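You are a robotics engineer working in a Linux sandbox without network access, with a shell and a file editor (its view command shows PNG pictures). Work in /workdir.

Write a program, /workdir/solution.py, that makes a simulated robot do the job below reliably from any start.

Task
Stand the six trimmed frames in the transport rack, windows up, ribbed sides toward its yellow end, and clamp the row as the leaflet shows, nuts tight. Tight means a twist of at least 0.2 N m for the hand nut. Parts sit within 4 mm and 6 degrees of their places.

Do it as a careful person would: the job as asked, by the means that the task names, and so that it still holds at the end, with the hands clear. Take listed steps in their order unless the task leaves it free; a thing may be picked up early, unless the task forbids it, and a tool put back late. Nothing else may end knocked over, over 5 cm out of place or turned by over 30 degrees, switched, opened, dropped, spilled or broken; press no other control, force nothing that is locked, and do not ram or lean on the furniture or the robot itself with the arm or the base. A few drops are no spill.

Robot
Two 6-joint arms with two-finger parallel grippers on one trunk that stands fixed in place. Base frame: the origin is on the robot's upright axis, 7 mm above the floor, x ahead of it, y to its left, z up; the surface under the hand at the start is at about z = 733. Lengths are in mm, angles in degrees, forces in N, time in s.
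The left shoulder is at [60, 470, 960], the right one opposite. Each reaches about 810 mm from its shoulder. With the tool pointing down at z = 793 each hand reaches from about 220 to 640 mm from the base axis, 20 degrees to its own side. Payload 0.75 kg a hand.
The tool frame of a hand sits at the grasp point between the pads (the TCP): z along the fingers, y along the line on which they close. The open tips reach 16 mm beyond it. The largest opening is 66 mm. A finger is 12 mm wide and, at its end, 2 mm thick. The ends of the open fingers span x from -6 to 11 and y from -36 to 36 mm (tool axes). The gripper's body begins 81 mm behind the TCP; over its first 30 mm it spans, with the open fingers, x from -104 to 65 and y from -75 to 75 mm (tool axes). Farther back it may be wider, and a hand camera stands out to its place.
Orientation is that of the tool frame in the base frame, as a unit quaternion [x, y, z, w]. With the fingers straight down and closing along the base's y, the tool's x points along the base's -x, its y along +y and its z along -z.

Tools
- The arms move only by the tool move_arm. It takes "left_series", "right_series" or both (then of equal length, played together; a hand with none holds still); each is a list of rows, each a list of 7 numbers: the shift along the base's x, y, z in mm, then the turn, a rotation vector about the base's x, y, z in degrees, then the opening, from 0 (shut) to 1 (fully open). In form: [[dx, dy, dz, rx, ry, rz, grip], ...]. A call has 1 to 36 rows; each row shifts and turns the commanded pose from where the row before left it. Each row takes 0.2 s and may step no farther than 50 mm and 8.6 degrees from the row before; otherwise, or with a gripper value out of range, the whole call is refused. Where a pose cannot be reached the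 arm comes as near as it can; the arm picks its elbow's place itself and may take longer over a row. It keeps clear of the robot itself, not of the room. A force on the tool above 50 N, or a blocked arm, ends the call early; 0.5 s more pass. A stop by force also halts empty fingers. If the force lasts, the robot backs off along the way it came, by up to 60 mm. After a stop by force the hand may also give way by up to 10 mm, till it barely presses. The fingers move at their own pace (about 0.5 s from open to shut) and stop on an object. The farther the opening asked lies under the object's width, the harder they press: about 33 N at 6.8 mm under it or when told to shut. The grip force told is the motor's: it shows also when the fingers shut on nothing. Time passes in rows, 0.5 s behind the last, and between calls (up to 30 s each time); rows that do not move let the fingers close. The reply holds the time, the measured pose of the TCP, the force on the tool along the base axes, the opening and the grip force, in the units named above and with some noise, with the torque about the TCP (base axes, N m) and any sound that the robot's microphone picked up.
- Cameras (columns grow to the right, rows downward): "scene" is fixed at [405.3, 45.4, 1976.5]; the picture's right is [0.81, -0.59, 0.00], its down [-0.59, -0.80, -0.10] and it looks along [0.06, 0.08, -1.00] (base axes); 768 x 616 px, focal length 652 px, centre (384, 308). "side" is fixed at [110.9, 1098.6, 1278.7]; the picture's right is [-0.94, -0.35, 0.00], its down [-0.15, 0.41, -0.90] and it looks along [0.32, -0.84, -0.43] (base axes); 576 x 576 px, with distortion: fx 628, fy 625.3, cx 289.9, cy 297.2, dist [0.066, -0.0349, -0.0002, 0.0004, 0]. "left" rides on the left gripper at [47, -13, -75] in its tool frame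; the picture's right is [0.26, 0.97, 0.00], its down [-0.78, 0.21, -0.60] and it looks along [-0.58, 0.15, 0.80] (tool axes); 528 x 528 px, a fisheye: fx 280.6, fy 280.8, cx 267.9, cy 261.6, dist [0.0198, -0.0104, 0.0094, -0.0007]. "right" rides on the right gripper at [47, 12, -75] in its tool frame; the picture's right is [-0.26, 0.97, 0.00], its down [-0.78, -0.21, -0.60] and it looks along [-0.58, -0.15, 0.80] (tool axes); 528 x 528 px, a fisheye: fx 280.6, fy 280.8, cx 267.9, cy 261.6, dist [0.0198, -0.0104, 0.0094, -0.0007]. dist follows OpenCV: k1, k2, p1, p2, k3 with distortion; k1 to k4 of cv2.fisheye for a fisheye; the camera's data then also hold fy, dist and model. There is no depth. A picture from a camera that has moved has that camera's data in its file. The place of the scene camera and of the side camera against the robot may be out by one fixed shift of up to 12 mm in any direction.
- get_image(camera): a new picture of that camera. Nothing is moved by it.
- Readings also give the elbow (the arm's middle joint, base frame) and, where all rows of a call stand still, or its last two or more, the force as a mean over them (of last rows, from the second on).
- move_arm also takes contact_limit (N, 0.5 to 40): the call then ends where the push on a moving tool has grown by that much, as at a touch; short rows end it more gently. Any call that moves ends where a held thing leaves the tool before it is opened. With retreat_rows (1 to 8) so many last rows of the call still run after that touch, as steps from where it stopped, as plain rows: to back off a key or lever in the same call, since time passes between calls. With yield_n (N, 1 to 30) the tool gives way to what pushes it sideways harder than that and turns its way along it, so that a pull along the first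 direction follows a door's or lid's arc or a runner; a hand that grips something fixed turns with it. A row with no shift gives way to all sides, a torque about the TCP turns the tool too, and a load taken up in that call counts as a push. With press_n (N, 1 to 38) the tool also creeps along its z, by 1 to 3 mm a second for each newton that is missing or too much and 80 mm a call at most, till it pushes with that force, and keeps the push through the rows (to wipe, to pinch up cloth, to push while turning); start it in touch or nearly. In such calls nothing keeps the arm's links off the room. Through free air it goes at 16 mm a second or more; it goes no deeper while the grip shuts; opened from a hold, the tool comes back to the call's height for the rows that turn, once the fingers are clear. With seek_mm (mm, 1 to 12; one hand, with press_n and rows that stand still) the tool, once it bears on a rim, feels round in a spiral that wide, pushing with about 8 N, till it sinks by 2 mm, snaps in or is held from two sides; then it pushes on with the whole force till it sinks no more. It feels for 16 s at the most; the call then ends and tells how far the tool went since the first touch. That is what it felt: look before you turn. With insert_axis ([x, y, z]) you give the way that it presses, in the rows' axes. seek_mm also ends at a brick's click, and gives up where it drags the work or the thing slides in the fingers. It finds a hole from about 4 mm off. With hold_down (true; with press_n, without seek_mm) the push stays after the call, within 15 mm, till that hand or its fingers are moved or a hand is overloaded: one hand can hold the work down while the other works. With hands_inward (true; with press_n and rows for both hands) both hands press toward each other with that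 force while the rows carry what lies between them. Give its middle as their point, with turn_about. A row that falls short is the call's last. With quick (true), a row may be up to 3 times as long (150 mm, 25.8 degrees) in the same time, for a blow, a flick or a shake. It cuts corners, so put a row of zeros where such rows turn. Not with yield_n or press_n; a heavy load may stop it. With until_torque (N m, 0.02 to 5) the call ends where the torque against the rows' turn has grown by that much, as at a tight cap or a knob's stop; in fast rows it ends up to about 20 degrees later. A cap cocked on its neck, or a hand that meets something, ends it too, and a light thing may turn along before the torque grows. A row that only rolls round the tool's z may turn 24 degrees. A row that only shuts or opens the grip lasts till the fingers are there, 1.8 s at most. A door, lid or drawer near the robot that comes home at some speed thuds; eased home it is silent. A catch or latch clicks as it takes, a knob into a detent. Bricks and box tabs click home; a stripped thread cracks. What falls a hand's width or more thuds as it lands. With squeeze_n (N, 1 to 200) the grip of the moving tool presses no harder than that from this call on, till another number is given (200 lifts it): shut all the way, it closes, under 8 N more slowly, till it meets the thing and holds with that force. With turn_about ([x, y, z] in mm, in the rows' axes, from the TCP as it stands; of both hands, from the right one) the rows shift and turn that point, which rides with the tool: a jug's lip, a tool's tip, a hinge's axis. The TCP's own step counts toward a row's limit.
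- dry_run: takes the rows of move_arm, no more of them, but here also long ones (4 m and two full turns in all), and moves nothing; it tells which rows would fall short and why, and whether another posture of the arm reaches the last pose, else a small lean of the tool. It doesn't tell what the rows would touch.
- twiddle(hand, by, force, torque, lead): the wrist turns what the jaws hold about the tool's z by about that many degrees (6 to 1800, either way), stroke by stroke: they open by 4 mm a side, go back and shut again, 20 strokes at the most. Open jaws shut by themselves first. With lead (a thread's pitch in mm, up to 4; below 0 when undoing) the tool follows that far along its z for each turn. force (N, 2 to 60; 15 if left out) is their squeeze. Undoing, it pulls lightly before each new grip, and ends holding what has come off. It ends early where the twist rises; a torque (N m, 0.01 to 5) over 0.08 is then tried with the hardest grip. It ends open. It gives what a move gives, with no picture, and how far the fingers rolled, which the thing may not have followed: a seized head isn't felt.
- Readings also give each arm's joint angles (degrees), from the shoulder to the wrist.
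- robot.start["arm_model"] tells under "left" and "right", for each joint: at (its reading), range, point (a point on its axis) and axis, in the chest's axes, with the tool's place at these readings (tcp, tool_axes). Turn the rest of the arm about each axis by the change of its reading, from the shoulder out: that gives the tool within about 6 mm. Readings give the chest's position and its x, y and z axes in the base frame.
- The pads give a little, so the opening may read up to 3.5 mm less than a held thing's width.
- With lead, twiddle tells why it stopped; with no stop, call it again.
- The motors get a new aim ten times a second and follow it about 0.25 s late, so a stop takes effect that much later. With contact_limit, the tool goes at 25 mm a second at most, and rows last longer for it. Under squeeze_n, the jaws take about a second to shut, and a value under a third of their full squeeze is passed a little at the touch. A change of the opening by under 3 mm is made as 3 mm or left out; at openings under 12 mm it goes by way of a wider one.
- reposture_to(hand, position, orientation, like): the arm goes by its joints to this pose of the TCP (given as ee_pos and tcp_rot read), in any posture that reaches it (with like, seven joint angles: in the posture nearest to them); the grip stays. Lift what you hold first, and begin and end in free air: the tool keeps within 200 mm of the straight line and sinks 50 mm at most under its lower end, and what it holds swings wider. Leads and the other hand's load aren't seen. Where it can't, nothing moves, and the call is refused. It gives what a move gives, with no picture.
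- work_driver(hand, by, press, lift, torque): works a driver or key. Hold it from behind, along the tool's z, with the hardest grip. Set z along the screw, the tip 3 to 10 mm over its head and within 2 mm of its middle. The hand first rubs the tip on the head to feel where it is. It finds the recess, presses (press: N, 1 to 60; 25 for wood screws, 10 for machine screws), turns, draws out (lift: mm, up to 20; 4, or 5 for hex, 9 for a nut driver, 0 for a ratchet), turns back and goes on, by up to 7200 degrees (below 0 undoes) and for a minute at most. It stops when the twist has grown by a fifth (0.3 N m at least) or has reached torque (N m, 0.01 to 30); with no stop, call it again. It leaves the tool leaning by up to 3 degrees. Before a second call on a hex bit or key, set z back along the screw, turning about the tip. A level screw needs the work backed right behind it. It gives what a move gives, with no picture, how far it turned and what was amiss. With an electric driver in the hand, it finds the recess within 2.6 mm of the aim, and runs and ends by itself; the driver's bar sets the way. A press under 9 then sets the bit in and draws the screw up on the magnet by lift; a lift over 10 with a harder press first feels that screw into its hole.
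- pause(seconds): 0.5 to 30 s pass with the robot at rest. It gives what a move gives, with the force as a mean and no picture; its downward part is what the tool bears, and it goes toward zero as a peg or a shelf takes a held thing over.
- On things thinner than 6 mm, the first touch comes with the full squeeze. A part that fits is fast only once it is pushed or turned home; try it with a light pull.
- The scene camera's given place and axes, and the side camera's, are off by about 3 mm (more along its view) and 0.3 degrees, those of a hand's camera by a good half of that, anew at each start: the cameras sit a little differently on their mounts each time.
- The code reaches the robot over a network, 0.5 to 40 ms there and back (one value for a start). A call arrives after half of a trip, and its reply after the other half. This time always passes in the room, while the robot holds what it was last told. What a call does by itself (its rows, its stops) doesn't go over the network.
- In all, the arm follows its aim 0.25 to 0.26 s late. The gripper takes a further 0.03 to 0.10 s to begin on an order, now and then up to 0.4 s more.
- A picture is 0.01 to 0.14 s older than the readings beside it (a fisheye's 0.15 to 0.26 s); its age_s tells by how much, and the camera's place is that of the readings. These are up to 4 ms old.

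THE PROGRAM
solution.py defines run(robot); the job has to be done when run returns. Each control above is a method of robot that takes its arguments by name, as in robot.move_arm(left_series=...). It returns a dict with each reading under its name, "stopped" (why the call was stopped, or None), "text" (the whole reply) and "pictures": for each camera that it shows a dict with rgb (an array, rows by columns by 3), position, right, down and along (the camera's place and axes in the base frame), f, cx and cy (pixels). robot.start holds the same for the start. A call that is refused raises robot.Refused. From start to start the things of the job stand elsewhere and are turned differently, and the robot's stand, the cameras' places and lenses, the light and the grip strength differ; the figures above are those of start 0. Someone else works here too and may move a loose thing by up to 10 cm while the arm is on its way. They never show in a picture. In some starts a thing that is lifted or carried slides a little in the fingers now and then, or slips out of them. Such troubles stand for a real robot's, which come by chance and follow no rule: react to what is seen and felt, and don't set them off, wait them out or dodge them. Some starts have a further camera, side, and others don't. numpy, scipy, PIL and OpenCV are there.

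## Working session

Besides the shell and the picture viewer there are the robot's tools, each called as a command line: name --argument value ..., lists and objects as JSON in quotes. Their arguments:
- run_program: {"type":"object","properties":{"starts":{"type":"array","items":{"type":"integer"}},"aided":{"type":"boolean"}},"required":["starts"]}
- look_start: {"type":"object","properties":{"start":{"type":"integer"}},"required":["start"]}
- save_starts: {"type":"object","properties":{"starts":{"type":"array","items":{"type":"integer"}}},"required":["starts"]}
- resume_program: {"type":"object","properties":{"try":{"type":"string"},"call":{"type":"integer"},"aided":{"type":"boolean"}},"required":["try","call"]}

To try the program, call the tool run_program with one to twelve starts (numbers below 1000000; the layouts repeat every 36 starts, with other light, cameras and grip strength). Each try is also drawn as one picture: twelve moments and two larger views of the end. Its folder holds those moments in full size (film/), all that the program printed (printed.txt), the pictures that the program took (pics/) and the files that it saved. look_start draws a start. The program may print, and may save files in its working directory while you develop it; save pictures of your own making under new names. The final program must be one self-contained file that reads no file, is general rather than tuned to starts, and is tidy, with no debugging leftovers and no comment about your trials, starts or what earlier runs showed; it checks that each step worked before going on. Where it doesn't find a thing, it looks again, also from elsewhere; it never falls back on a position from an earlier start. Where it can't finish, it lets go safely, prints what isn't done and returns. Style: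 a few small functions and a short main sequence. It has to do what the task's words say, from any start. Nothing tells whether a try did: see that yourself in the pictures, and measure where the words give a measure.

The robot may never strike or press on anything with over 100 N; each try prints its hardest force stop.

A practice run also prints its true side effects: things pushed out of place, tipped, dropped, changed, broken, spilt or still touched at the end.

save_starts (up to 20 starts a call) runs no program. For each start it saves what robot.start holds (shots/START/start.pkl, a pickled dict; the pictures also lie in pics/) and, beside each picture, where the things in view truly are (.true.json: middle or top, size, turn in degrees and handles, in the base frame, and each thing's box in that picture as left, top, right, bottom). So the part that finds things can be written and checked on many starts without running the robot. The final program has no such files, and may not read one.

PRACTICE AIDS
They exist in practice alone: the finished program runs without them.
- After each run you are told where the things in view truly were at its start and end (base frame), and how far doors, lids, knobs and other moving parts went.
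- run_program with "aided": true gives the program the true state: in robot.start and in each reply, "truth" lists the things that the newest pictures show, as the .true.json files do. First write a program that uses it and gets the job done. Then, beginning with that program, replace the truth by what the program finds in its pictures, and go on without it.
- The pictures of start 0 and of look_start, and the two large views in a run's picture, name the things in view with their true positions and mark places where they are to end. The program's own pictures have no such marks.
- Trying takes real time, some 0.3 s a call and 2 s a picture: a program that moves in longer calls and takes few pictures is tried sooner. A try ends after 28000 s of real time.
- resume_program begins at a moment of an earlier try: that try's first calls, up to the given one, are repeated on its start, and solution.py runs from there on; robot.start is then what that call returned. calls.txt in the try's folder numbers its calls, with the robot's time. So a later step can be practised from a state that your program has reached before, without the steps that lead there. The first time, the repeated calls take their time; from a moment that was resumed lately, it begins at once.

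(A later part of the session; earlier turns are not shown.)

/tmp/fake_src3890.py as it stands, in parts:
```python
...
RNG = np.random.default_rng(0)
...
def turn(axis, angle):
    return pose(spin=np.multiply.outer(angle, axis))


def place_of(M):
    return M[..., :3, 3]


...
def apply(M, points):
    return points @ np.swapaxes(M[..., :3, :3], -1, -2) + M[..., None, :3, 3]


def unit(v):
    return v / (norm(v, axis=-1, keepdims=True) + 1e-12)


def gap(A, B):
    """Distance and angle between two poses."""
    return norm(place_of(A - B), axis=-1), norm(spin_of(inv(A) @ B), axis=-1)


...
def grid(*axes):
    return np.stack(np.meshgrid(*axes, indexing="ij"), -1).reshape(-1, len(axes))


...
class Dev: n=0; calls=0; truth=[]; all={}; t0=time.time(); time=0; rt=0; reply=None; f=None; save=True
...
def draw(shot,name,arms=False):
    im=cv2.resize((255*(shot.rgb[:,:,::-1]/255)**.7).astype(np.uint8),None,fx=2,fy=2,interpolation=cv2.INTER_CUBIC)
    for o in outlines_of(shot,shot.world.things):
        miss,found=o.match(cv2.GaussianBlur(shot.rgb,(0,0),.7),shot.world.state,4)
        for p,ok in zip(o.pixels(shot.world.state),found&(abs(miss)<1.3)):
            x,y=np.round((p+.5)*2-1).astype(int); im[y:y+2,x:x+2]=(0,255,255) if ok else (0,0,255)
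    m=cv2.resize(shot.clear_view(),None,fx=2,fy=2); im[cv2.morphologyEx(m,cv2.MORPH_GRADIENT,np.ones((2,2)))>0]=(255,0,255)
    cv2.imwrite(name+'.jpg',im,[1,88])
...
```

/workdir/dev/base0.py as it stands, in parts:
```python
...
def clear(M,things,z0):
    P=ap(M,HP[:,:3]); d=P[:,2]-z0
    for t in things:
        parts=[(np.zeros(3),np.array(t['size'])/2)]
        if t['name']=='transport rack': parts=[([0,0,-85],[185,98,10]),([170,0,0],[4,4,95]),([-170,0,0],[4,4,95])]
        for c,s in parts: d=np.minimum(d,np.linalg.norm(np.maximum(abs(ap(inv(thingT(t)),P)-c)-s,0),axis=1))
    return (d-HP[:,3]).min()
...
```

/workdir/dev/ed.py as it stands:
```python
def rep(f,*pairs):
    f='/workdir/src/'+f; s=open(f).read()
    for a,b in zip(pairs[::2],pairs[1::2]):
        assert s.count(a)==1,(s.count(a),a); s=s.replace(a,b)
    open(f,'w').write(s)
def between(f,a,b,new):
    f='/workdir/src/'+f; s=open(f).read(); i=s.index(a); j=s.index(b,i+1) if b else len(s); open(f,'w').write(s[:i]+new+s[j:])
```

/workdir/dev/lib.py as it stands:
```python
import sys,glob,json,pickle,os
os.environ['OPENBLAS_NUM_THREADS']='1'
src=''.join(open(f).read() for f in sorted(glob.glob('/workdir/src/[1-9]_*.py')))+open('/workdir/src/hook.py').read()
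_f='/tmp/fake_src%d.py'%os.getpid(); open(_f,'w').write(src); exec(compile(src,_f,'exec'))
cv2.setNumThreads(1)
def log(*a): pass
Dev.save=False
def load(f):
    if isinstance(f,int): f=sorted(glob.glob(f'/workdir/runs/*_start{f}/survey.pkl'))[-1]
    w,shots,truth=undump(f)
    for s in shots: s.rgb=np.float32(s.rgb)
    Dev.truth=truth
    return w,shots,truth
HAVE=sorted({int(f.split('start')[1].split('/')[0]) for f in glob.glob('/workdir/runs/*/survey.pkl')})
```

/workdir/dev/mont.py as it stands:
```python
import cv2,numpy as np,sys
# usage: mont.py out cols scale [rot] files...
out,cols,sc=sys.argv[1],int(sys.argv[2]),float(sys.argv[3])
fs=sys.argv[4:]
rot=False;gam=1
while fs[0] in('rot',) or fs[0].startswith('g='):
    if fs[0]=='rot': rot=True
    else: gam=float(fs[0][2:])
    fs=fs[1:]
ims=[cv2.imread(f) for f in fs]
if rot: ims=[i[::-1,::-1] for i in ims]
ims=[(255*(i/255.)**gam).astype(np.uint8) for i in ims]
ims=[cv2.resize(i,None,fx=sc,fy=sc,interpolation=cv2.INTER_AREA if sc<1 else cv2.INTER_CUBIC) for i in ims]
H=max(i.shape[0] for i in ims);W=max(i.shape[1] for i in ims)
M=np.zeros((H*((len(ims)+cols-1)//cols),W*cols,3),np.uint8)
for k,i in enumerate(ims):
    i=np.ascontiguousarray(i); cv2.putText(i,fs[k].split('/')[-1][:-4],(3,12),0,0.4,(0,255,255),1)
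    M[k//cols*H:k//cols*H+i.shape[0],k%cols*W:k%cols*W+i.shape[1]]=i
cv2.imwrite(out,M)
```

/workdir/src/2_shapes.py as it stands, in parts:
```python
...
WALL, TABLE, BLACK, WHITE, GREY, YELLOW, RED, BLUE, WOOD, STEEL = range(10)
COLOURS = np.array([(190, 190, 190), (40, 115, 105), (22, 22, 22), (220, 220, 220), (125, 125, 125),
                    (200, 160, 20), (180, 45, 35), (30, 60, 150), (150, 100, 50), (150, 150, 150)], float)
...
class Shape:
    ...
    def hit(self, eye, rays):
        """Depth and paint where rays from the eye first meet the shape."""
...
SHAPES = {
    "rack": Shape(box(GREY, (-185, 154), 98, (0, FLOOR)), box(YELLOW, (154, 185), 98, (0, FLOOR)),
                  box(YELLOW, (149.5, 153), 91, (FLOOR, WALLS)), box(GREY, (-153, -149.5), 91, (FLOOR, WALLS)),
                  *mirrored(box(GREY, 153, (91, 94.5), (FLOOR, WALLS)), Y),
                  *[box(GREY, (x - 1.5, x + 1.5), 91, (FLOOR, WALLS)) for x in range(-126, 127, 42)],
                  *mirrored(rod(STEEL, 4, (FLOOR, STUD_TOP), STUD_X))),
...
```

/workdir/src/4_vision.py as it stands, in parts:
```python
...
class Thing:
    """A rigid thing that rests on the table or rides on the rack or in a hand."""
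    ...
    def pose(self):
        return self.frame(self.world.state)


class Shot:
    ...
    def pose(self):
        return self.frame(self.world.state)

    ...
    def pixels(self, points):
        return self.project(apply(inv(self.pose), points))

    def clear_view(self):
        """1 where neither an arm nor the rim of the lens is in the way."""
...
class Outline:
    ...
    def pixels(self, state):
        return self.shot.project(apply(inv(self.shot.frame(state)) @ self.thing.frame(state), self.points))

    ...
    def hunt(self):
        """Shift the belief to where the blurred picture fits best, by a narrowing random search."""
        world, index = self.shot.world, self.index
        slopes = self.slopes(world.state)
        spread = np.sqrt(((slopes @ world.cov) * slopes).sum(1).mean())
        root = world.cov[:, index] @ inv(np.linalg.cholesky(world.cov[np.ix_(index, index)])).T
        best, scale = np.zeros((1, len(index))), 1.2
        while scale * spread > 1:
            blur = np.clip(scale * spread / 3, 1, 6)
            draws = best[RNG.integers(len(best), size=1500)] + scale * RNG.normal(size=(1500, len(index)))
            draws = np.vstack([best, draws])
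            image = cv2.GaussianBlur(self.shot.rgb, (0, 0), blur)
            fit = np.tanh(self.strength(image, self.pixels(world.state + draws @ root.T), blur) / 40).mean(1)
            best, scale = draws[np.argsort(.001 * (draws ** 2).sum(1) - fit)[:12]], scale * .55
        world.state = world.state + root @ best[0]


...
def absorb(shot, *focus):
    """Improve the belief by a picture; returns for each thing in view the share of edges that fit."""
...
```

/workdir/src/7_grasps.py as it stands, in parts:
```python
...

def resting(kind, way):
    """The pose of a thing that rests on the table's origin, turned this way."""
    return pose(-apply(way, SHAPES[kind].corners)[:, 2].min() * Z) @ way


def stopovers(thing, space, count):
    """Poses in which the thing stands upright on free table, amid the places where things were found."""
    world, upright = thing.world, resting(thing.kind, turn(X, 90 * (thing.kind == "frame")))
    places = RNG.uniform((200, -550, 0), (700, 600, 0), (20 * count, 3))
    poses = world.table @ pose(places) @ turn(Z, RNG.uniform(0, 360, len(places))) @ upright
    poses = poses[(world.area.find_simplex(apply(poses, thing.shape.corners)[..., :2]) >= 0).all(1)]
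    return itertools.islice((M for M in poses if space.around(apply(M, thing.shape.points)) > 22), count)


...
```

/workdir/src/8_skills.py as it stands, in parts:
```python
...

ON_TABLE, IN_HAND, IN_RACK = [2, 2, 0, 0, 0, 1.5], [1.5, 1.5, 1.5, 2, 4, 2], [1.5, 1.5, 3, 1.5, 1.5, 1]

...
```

View /workdir/dev/m.png

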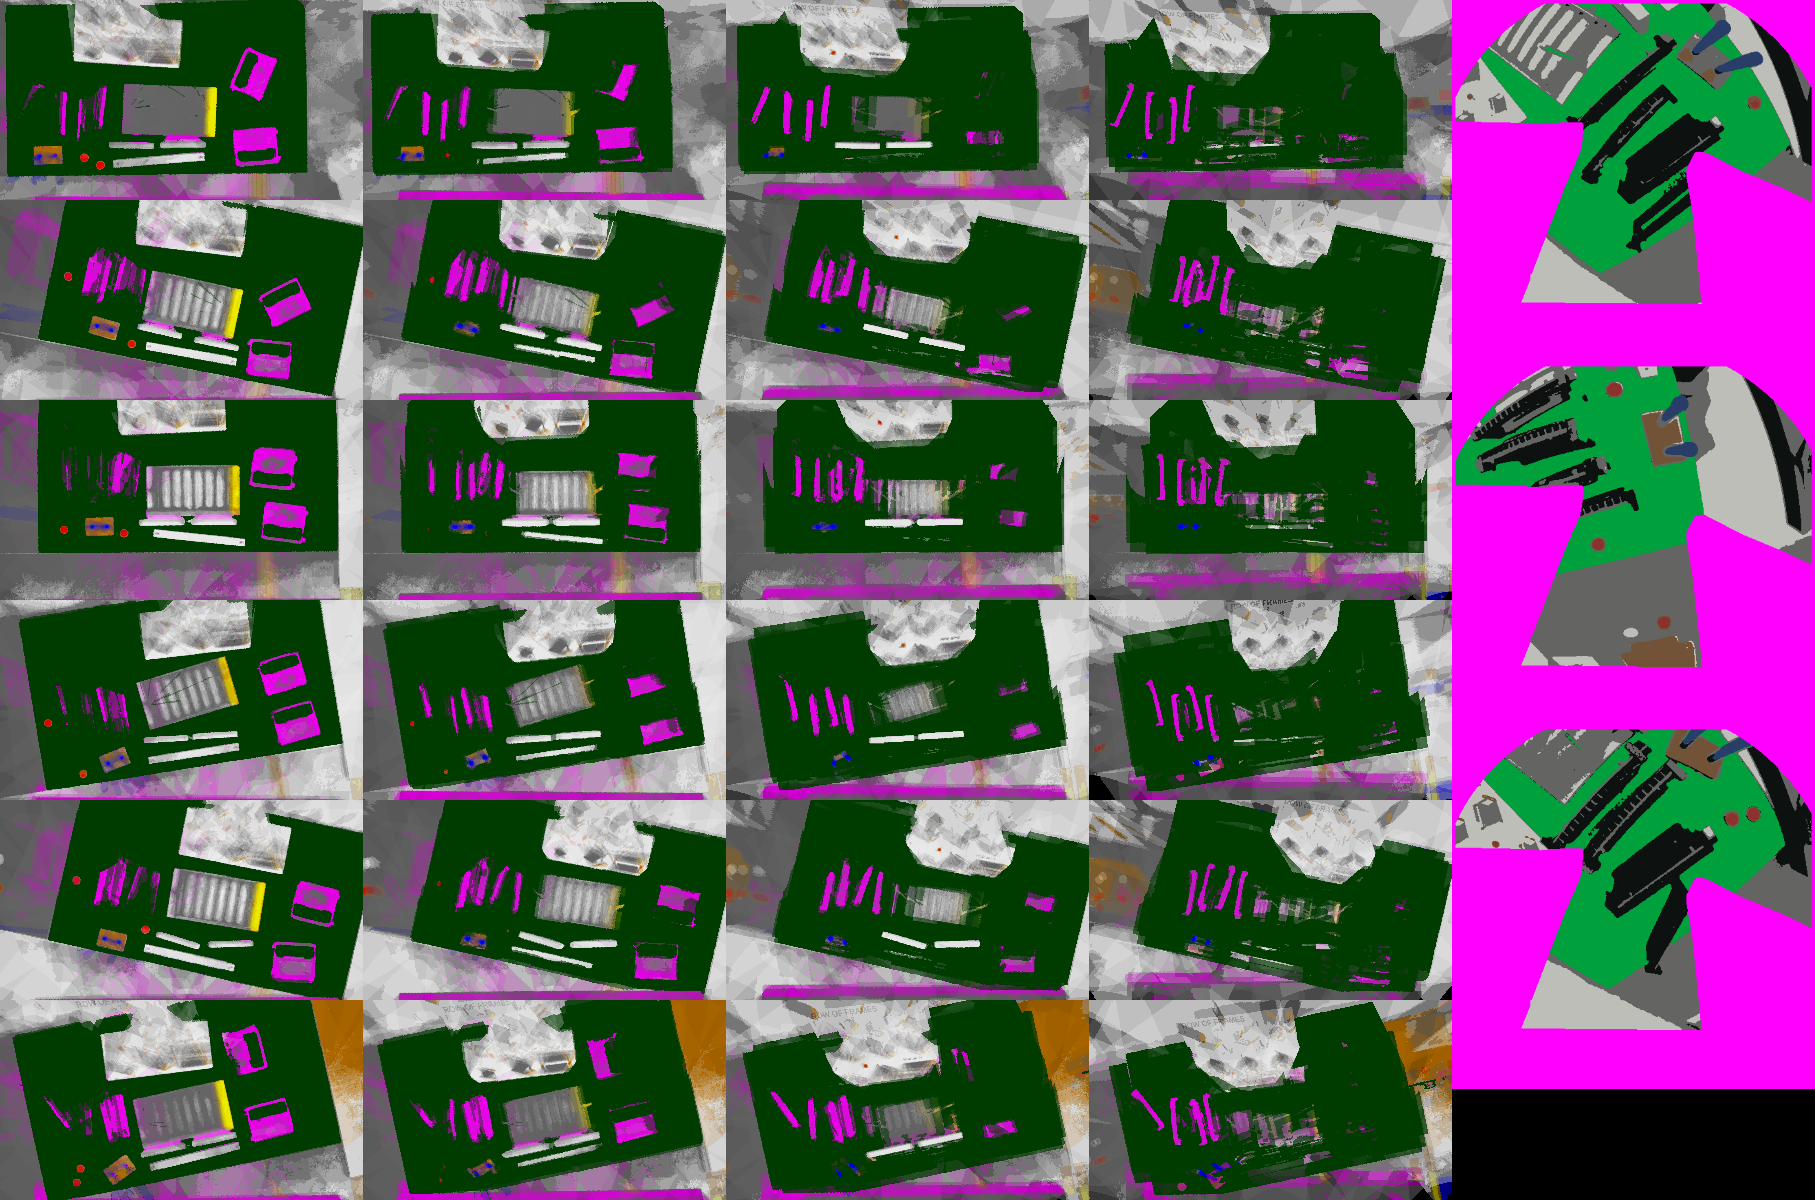

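save_starts --starts '[36,73,110,147,184,221,258,295,332,369]'

```text
shots/36: start.pkl, pics/000_scene.true.json, pics/000_right.true.json, pics/000_left.true.json, pics/000_side.true.json
shots/73: start.pkl, pics/000_scene.true.json, pics/000_right.true.json, pics/000_left.true.json, pics/000_side.true.json
shots/110: start.pkl, pics/000_scene.true.json, pics/000_right.true.json, pics/000_left.true.json, pics/000_side.true.json
shots/147: start.pkl, pics/000_scene.true.json, pics/000_right.true.json, pics/000_left.true.json, pics/000_side.true.json
shots/184: start.pkl, pics/000_scene.true.json, pics/000_right.true.json, pics/000_left.true.json, pics/000_side.true.json
shots/221: start.pkl, pics/000_scene.true.json, pics/000_right.true.json, pics/000_left.true.json, pics/000_side.true.json
shots/258: start.pkl, pics/000_scene.true.json, pics/000_right.true.json, pics/000_left.true.json, pics/000_side.true.json
shots/295: start.pkl, pics/000_scene.true.json, pics/000_right.true.json, pics/000_left.true.json, pics/000_side.true.json
shots/332: start.pkl, pics/000_scene.true.json, pics/000_right.true.json, pics/000_left.true.json, pics/000_side.true.json
shots/369: start.pkl, pics/000_scene.true.json, pics/000_right.true.json, pics/000_left.true.json, pics/000_side.true.json
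```

```bash
cd /workdir; python3 - <<'E'
import json,glob,collections
def T(i):
    d={}
    for f in glob.glob(f'/workdir/shots/{i}/pics/*.true.json'):
        for t in json.load(open(f))['things']:
            if abs(t['centre'][1])<700: d[t['name'],tuple(t['centre'])]=t
    return sorted(d.values(),key=lambda t:(t['name'],t['centre'][1]))
c=collections.Counter((t['name'],t['tilt']) for i in glob.glob('shots/*') for t in T(i.split('/')[1])); print(c)
for i in (0,36,1,73,9,369): print(i,[(t['name'][-4:],*map(int,t['centre']),int(t['yaw'])) for t in T(i) if t['name'][-3:] in('nut','ack','bar')])
E
```

```text
Counter({('trimmed frame', 90): 184, ('foam pad', 0): 92, ('hand nut', 0): 92, ('spacer tube', 0): 92, ('trimmed frame', 0): 92, ('hold-down bar', 0): 46, ('transport rack', 0): 46, ('peg board', 0): 40, ('leaflet', 0): 7})
0 [(' nut', 283, 351, 741, -136), (' nut', 312, 415, 741, 14), (' bar', 306, 116, 741, -85), ('rack', 503, 78, 828, -92)]
36 [(' nut', 283, 351, 741, -136), (' nut', 312, 415, 741, 14), (' bar', 306, 116, 741, -85), ('rack', 503, 78, 828, -92)]
1 [(' nut', 342, 239, 745, 112), (' nut', 218, 254, 745, 105), (' bar', 244, 37, 745, -83), ('rack', 516, 12, 832, -74)]
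73 [(' nut', 342, 239, 745, 112), (' nut', 218, 254, 745, 105), (' bar', 244, 37, 745, -83), ('rack', 516, 12, 832, -74)]
9 [(' nut', 222, 283, 753, 9), (' nut', 330, 343, 753, -173), (' bar', 271, 16, 753, -80), ('rack', 487, 42, 840, -81)]
369 [(' nut', 222, 282, 753, 9), (' nut', 331, 343, 753, -173), (' bar', 271, 15, 753, -80), ('rack', 487, 42, 840, -81)]
```

```bash
cd /workdir/src; PYTHONPATH=../dev python3 - <<'E'
from ed import *
between('2_shapes.py','COLOURS = ','\n\ndef box','''COLOURS = np.array([(190, 190, 190), (45, 100, 90), (13, 17, 16), (190, 190, 185), (100, 100, 98),
                    (170, 130, 30), (140, 50, 45), (40, 62, 105), (115, 83, 55), (150, 150, 150)], float)
''')
rep('4_vision.py','''            blur = np.clip(scale * spread / 3, 1, 6)
            draws = best[RNG.integers(len(best), size=1500)] + scale * RNG.normal(size=(1500, len(index)))
''','''            blur, count = np.clip(scale * spread / 3, 1, 6), int(np.clip(250 * scale * spread, 600, 5000))
            draws = best[RNG.integers(len(best), size=count)] + scale * RNG.normal(size=(count, len(index)))
''')
open('4_vision.py','a').write('''def spot(shot, thing, doubts):
    """Absorb a picture, starting over with the next doubt about the thing until it fits; returns the fit."""
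    world, results = shot.world, []
    before = world.state, world.cov
    for attempt, doubt in enumerate(doubts):
        world.state, world.cov = map(np.copy, before)
        thing.doubt(*doubt)
        fit = absorb(shot, thing).get(thing, 0)
        results.append((fit - .04 * attempt, fit, world.state, world.cov))
        if fit > .7:
            break
    _, fit, *after = max(results, key=lambda result: result[0])
    world.state, world.cov = after if fit > .45 else before
    return fit


''')
open('5_find.py','a').write('''def paints_in(shot):
    """The paint of each pixel; WALL where the view is not clear."""
    def looks(rgb):
        return np.concatenate([6 * unit(rgb + 8), np.log(norm(rgb, axis=-1, keepdims=True) + 20)], -1)

    table = table_colour(shot)
    samples = np.vstack([table / 2, table, COLOURS[BLACK:STEEL]])
    return cKDTree(looks(samples)).query(looks(cv2.GaussianBlur(shot.rgb, (0, 0), .7)))[1].clip(TABLE) * shot.clear_view()


def table_colour(shot):
    rgb = np.vstack([shot.rgb[::4, ::4].reshape(-1, 3), shot.world.colours[TABLE]])
    return np.median(rgb[(rgb[:, 0] < .7 * rgb[:, 1]) & (rgb[:, 1] > 45)], axis=0)


class Evidence:
    """For each cell of the space over the table, how well the pictures agree on each paint: -1 to 1."""
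    LOW, CELL, COUNT = np.array([130, -720, 7]), np.array([5, 5, 14]), np.array([175, 295, 13])

    def __init__(self, shots):
        self.table, cells = shots[0].world.table, self.LOW + self.CELL * grid(*map(np.arange, self.COUNT))
        votes = np.zeros((len(cells), len(COLOURS)), np.float32)
        for shot in shots:
            paints = paints_in(shot)
            column, row = np.int32(shot.pixels(cells + place_of(self.table)) + .5).clip(0, np.flip(paints.shape) - 1).T
            votes[np.arange(len(cells)), paints[row, column]] += 1
        share = votes / (votes[:, TABLE:].sum(1, keepdims=True) + .05 * len(shots))
        self.area = self.top(share[:, TABLE].reshape(self.COUNT)[..., 0] > .5)
        share[:, [BLACK, WHITE, GREY]] += share[:, [GREY, GREY, WHITE]] * [.3, .7, .7]
        self.cells, self.value = cells, share - np.minimum(4 * share[:, [TABLE]], 1) * (share + .3)
        self.value[np.repeat(self.area.find_simplex(cells[::self.COUNT[2], :2]) < 0, self.COUNT[2])] = -.3

    def top(self, seen):
        """The outline of the work top."""
        patches, _ = cv2.findContours(cv2.erode(np.uint8(seen), None), cv2.RETR_EXTERNAL, cv2.CHAIN_APPROX_SIMPLE)
        rim = np.vstack([patch for patch in patches if cv2.contourArea(patch) > 1000])
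        return Delaunay(self.LOW[:2] + self.CELL[:2] * cv2.convexHull(rim)[:, 0, ::-1])

    def index(self, points):
        steps = np.int32((points - self.LOW) / self.CELL + .5)
        return np.ravel_multi_index(np.moveaxis(steps, -1, 0), self.COUNT, mode="clip")

    def explain(self, thing):
        """No other thing is where this one is."""
        self.value[thing.shape.distance(apply(inv(thing.pose) @ self.table, self.cells)) < 8] = -.3

    def search(self, shape, rest):
        """Score and pose of the best place for a shape that rests this way: its paint inside it, not around it."""
        corners = apply(rest, shape.corners)
        points = RNG.uniform(corners.min(0) - 14, corners.max(0) + 14, (40000, 3))
        points[:, 2] = self.cells[self.index(points), 2]
        local = apply(inv(rest), points)
        distance = shape.distance(local)
        paints = shape.paint[(abs(local[:, None] - shape.mid) - shape.half).max(2).argmin(1)]
        paints = np.where(paints == YELLOW, YELLOW, shape.paint[0])
        groups = [(np.flatnonzero((paints == paint) & where), weight) for paint in set(paints)
                  for where, weight in ((distance < 0, 1), (abs(distance - 8) < 6, -.5))]
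        probes = np.transpose([np.resize(group, 200) for group, _ in groups])
        weights = np.array([weight for _, weight in groups]) * 2 / len(groups)
        likely = self.value[:, paints.max()].clip(0) ** 3 + 1e-9
        anchors = points[RNG.choice(np.flatnonzero((paints == paints.max()) & (distance < 0)), 15000)]
        poses = pose(RNG.choice(self.cells, len(anchors), p=likely / likely.sum()) * (1, 1, 0))
        poses = poses @ turn(Z, RNG.uniform(0, 360, len(poses))) @ pose(anchors * (-1, -1, 0))
        for used, kept, step in ((30, 150, 12), (60, 60, 7), (120, 30, 4), (200, 15, 2), (200, 8, 1), (200, 1, 0)):
            some = probes[:used].ravel()
            scores = self.value[self.index(apply(poses, points[some])), paints[some]] @ np.tile(weights, used) / used
            poses = np.repeat(poses[np.argsort(-scores)[:kept]], 25, 0)
            x, y, angle = RNG.normal(size=(3, len(poses))) * step
            angle = angle * 80 / np.ptp(corners[:, :2]) + 180 * (RNG.random(len(poses)) < step / 30)
            poses = poses @ pose(np.c_[x, y, 0 * x], np.outer(angle, Z))
        return scores.max(), self.table @ poses[0] @ rest


def resting(kind, tip=0, height=0):
    """The pose of a thing that is tipped about its x and rests over the table's origin."""
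    return pose((height - apply(turn(X, tip), SHAPES[kind].corners)[:, 2].min()) * Z) @ turn(X, tip)


STOCK = {"leaflet": (1, [(60,)]), "board": (1, [(0,)]), "pad": (2, [(0,)]), "bar": (1, [(0,)]),
         "frame": (6, [(90,), (0,)]), "tube": (2, [(0, 10)]), "nut": (2, [(0,)])}
ON_TABLE = [3, 3, 0, 0, 0, 2]


def find_things(world, shots):
    world.colours[TABLE] = table_colour(shots[0])
    score, M = Evidence(shots[:1]).search(SHAPES["rack"], pose())
    rack = Thing(world, "rack", M, [10, 10, 0, 0, 0, 3])
    fits = [spot(shot, rack, [(0, 0)] * 3) for shot in shots[:1] + sorted(shots[1:], key=lambda shot: gap(shot.pose, M)[0])]
    log("rack", score, np.round(fits, 1))
    evidence = Evidence(shots)
    evidence.explain(rack)
    world.area = evidence.area
    for kind, (count, ways) in STOCK.items():
        for _ in range(count + EXTRA):
            score, M = max((evidence.search(SHAPES[kind], resting(kind, *way)) for way in ways), key=lambda hit: hit[0])
            log(kind, round(score, 2))
            if _ < count:
                evidence.explain(Thing(world, kind, M, ON_TABLE))


EXTRA = 0
''')
between('7_grasps.py','def resting','def stopovers','')
rep('7_grasps.py','resting(thing.kind, turn(X, 90 * (thing.kind == "frame")))','resting(thing.kind, 90 * (thing.kind == "frame"))')
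rep('8_skills.py','ON_TABLE, IN_HAND, IN_RACK = [2, 2, 0, 0, 0, 1.5], ','IN_HAND, IN_RACK = ')
E
cd ../dev; cat > t6.py <<'E'
exec(open('lib.py').read())
EXTRA=1
def errs(w):
    R=[M for k,M in map(true_pose,Dev.truth) if k=='rack'][0]; D=R@inv(w.things[0].pose); o=[]
    for t in w.things[1:]:
        c=[(gap(D@t.pose,M)) for k,M in map(true_pose,Dev.truth) if k==t.kind]
        if c:
            d,a=min(c); a=0 if t.kind in('nut','tube') else a if t.kind in('frame','leaflet') else min(a,180-a)
            o.append('%s%.0f/%.0f'%(t.kind[:2],d,a)+'!!!'*int(d>9 or a>5))
    return ' '.join(o)
for st in eval(sys.argv[1]):
    w,shots,truth=load(st); t0=time.time(); L=[]
    def log(*a):
        if a[0][0]!='v': L.append(a[0][:1]+'%d'%(100*a[1])+(' '+''.join(str(min(9,int(f*10))) for f in a[2]) if len(a)>2 else ''))
    find_things(w,shots)
    print(st,'%.0fs'%(time.time()-t0),' '.join(L)); print('    ',errs(w),flush=True)
E
python3 t6.py 'HAVE[:7]' > a.txt & python3 t6.py 'HAVE[7:]' > b.txt; wait; cat a.txt b.txt
```

```text
0 12s r75 989898887797757750080 l43 l64 b56 b11 p87 p85 p64 b80 b57 f83 f78 f66 f65 f56 f25 f31 t56 t57 t18 n88 n83 n9
     le14/6!!! bo7/3 pa1/0 pa3/1 ba4/0 fr4/2 fr6/1 fr9/1 fr2/1 fr12/0!!! fr78/90!!! tu4/0 tu4/0 nu5/0 nu3/0
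1 12s r67 999999999898800008070 l49 l65 b56 b9 p89 p81 p67 b80 b68 f71 f66 f63 f64 f50 f38 f16 t63 t60 t12 n81 n77 n9
     le119/1!!! bo2/3 pa3/0 pa2/0 ba2/1 fr4/2 fr5/1 fr11/2!!! fr5/1 fr16/0!!! fr8/1 tu4/0 tu4/0 nu3/0 nu2/0
2 12s r56 999998979878970708850 l43 l63 b56 b9 p93 p90 p63 b60 b83 f76 f77 f63 f59 f35 f34 f20 t53 t55 t10 n73 n71 n7
     le6/3 bo2/2 pa3/1 pa1/1 ba415/8!!! fr4/1 fr9/0!!! fr2/179!!! fr9/1!!! fr13/0!!! fr4/3 tu3/0 tu6/0 nu4/0 nu4/0
3 12s r74 999999998790508098062 l44 l66 b54 b8 p93 p93 p68 b79 b65 f76 f59 f55 f46 f27 f21 f35 t56 t56 t18 n84 n61 n6
     le49/179!!! bo2/1 pa3/0 pa1/0 ba9/0 fr4/1 fr4/1 fr5/178!!! fr19/2!!! fr5/178!!! fr74/90!!! tu7/0 tu2/0 nu3/0 nu2/0
4 12s r69 999998975876950889252 l44 l62 b56 b8 p92 p91 p66 b84 b63 f72 f61 f65 f61 f55 f49 f22 t64 t65 t16 n77 n74 n8
     le18/170!!! bo3/0 pa3/0 pa3/1 ba7/0 fr1/1 fr6/1 fr2/1 fr17/2!!! fr9/178!!! fr2/179!!! tu2/0 tu4/0 nu2/0 nu6/0
5 11s r67 999999989869789079060 l45 l62 b51 b8 p96 p91 p64 b80 b67 f65 f59 f66 f59 f48 f46 f21 t72 t62 t25 n88 n75 n8
     le38/150!!! bo4/2 pa2/0 pa0/0 ba15/1!!! fr10/2!!! fr4/0 fr2/1 fr4/1 fr4/2 fr12/2!!! tu3/0 tu3/0 nu3/0 nu2/0
6 11s r72 999997997883780574998 l41 l62 b54 b11 p94 p91 p66 b89 b63 f77 f62 f65 f62 f62 f48 f48 t54 t48 t32 n90 n88 n9
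     le61/179!!! bo4/4 pa1/1 pa1/2 ba3/0 fr5/1 fr13/5!!! fr14/5!!! fr5/3 fr7/4 fr35/4!!! tu1/0 tu2/0 nu3/0 nu3/0
8 15s r67 888496767776060660760 l44 l57 b59 b10 p87 p86 p66 b86 b68 f69 f68 f50 f44 f37 f36 f30 t66 t67 t44 n79 n79 n11
     bo5/1 pa2/0 pa1/0 ba3/1 fr1/0 fr3/0 fr9/1!!! fr32/156!!! fr16/1!!! fr50/157!!! tu2/0 tu5/0 nu3/0 nu1/0
13 11s r69 999998898998080908808 l44 l47 b31 b8 p97 p93 p70 b84 b63 f72 f66 f60 f52 f40 f40 f13 t61 t64 t13 n78 n54 n7
     le480/177!!! bo1/0 pa1/1 pa6/0 ba2/0 fr5/2 fr3/2 fr14/1!!! fr4/2 fr22/3!!! fr7/0 tu3/0 tu3/0 nu2/0 nu2/0
18 13s r72 899859849374584770050 l44 l63 b12 b7 p65 p71 p52 b67 b59 f65 f43 f35 f31 f33 f30 f21 t21 t16 t3 n8 n5 n7
     le38/179!!! bo30/45!!! pa560/1!!! pa531/1!!! ba555/7!!! fr2/2 fr5/2 fr37/1!!! fr48/179!!! fr28/4!!! fr76/90!!! tu33/0!!! tu30/0!!! nu1/0 nu187/0!!!
23 12s r66 999998897888788470060 l49 l63 b56 b8 p95 p96 p72 b83 b68 f67 f65 f60 f60 f51 f45 f21 t61 t68 t19 n76 n71 n9
     le117/3!!! bo2/1 pa4/1 pa3/1 ba2/1 fr5/2 fr2/1 fr4/3 fr8/4 fr5/176!!! fr15/2!!! tu9/0!!! tu7/0 nu3/0 nu7/0
25 11s r66 889997997788080008807 l47 l64 b54 b9 p93 p89 p65 b80 b64 f65 f59 f57 f40 f41 f37 f14 t65 t63 t9 n75 n68 n7
     le16/176!!! bo4/4 pa2/0 pa3/1 ba12/1!!! fr6/1 fr5/2 fr14/1!!! fr17/1!!! fr6/0 fr6/2 tu4/0 tu5/0 nu4/0 nu5/0
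27 12s r69 889977787657700027070 l48 l57 b57 b9 p77 p80 p65 b70 b72 f72 f68 f68 f62 f40 f40 f39 t59 t57 t30 n64 n63 n7
     le150/5!!! bo5/3 pa3/0 pa5/1 ba543/2!!! fr6/2 fr3/1 fr11/1!!! fr9/4 fr9/179!!! fr30/5!!! tu7/0 tu3/0 nu5/0 nu7/0
31 11s r71 999999899789679089253 l44 l67 b50 b9 p88 p87 p69 b75 b66 f70 f72 f68 f54 f41 f28 f18 t66 t67 t15 n77 n70 n7
     le32/168!!! bo2/1 pa2/1 pa1/0 ba14/1!!! fr8/0 fr3/1 fr5/1 fr12/1!!! fr27/1!!! fr5/178!!! tu2/0 tu3/0 nu1/0 nu2/0
```

```bash
cd /workdir/dev; cat > t7.py <<'E'
exec(open('lib.py').read())
w,shots,truth=load(18)
w.colours[TABLE] = table_colour(shots[0])
score, M = Evidence(shots[:1]).search(SHAPES["rack"], pose())
rack = Thing(w, "rack", M, [10, 10, 0, 0, 0, 3])
for i,s in enumerate(shots[:1] + sorted(shots[1:], key=lambda shot: gap(shot.pose, M)[0])[:6]):
    draw(s,'/tmp/a%d'%i); print(s.arm and s.arm.name,spot(s,rack,[(0,0)]*3),s.arm and s.arm.offsets); draw(s,'/tmp/b%d'%i)
E
python3 t7.py; python3 mont.py m.png 2 .7 /tmp/a4.jpg /tmp/b4.jpg
```

```text
None 0.7883435582822086 None
right 0.8885135135135135 [-0.32 -0.18 -0.11  2.42 -0.26 -0.62]
right 0.9523809523809523 [-0.64 -0.21 -0.51  2.34  0.15 -1.17]
right 0.8 [-0.48 -0.09 -0.39  2.4  -0.15 -1.05]
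left 0.5365853658536586 [ 0.12  0.71  0.21 -3.73 -4.3   1.3 ]
right 0.987603305785124 [-0.63 -0.11 -0.33  2.47 -0.14 -1.4 ]
right 0.7875647668393783 [-0.57 -0.06 -0.37  2.46 -0.18 -1.3 ]
```

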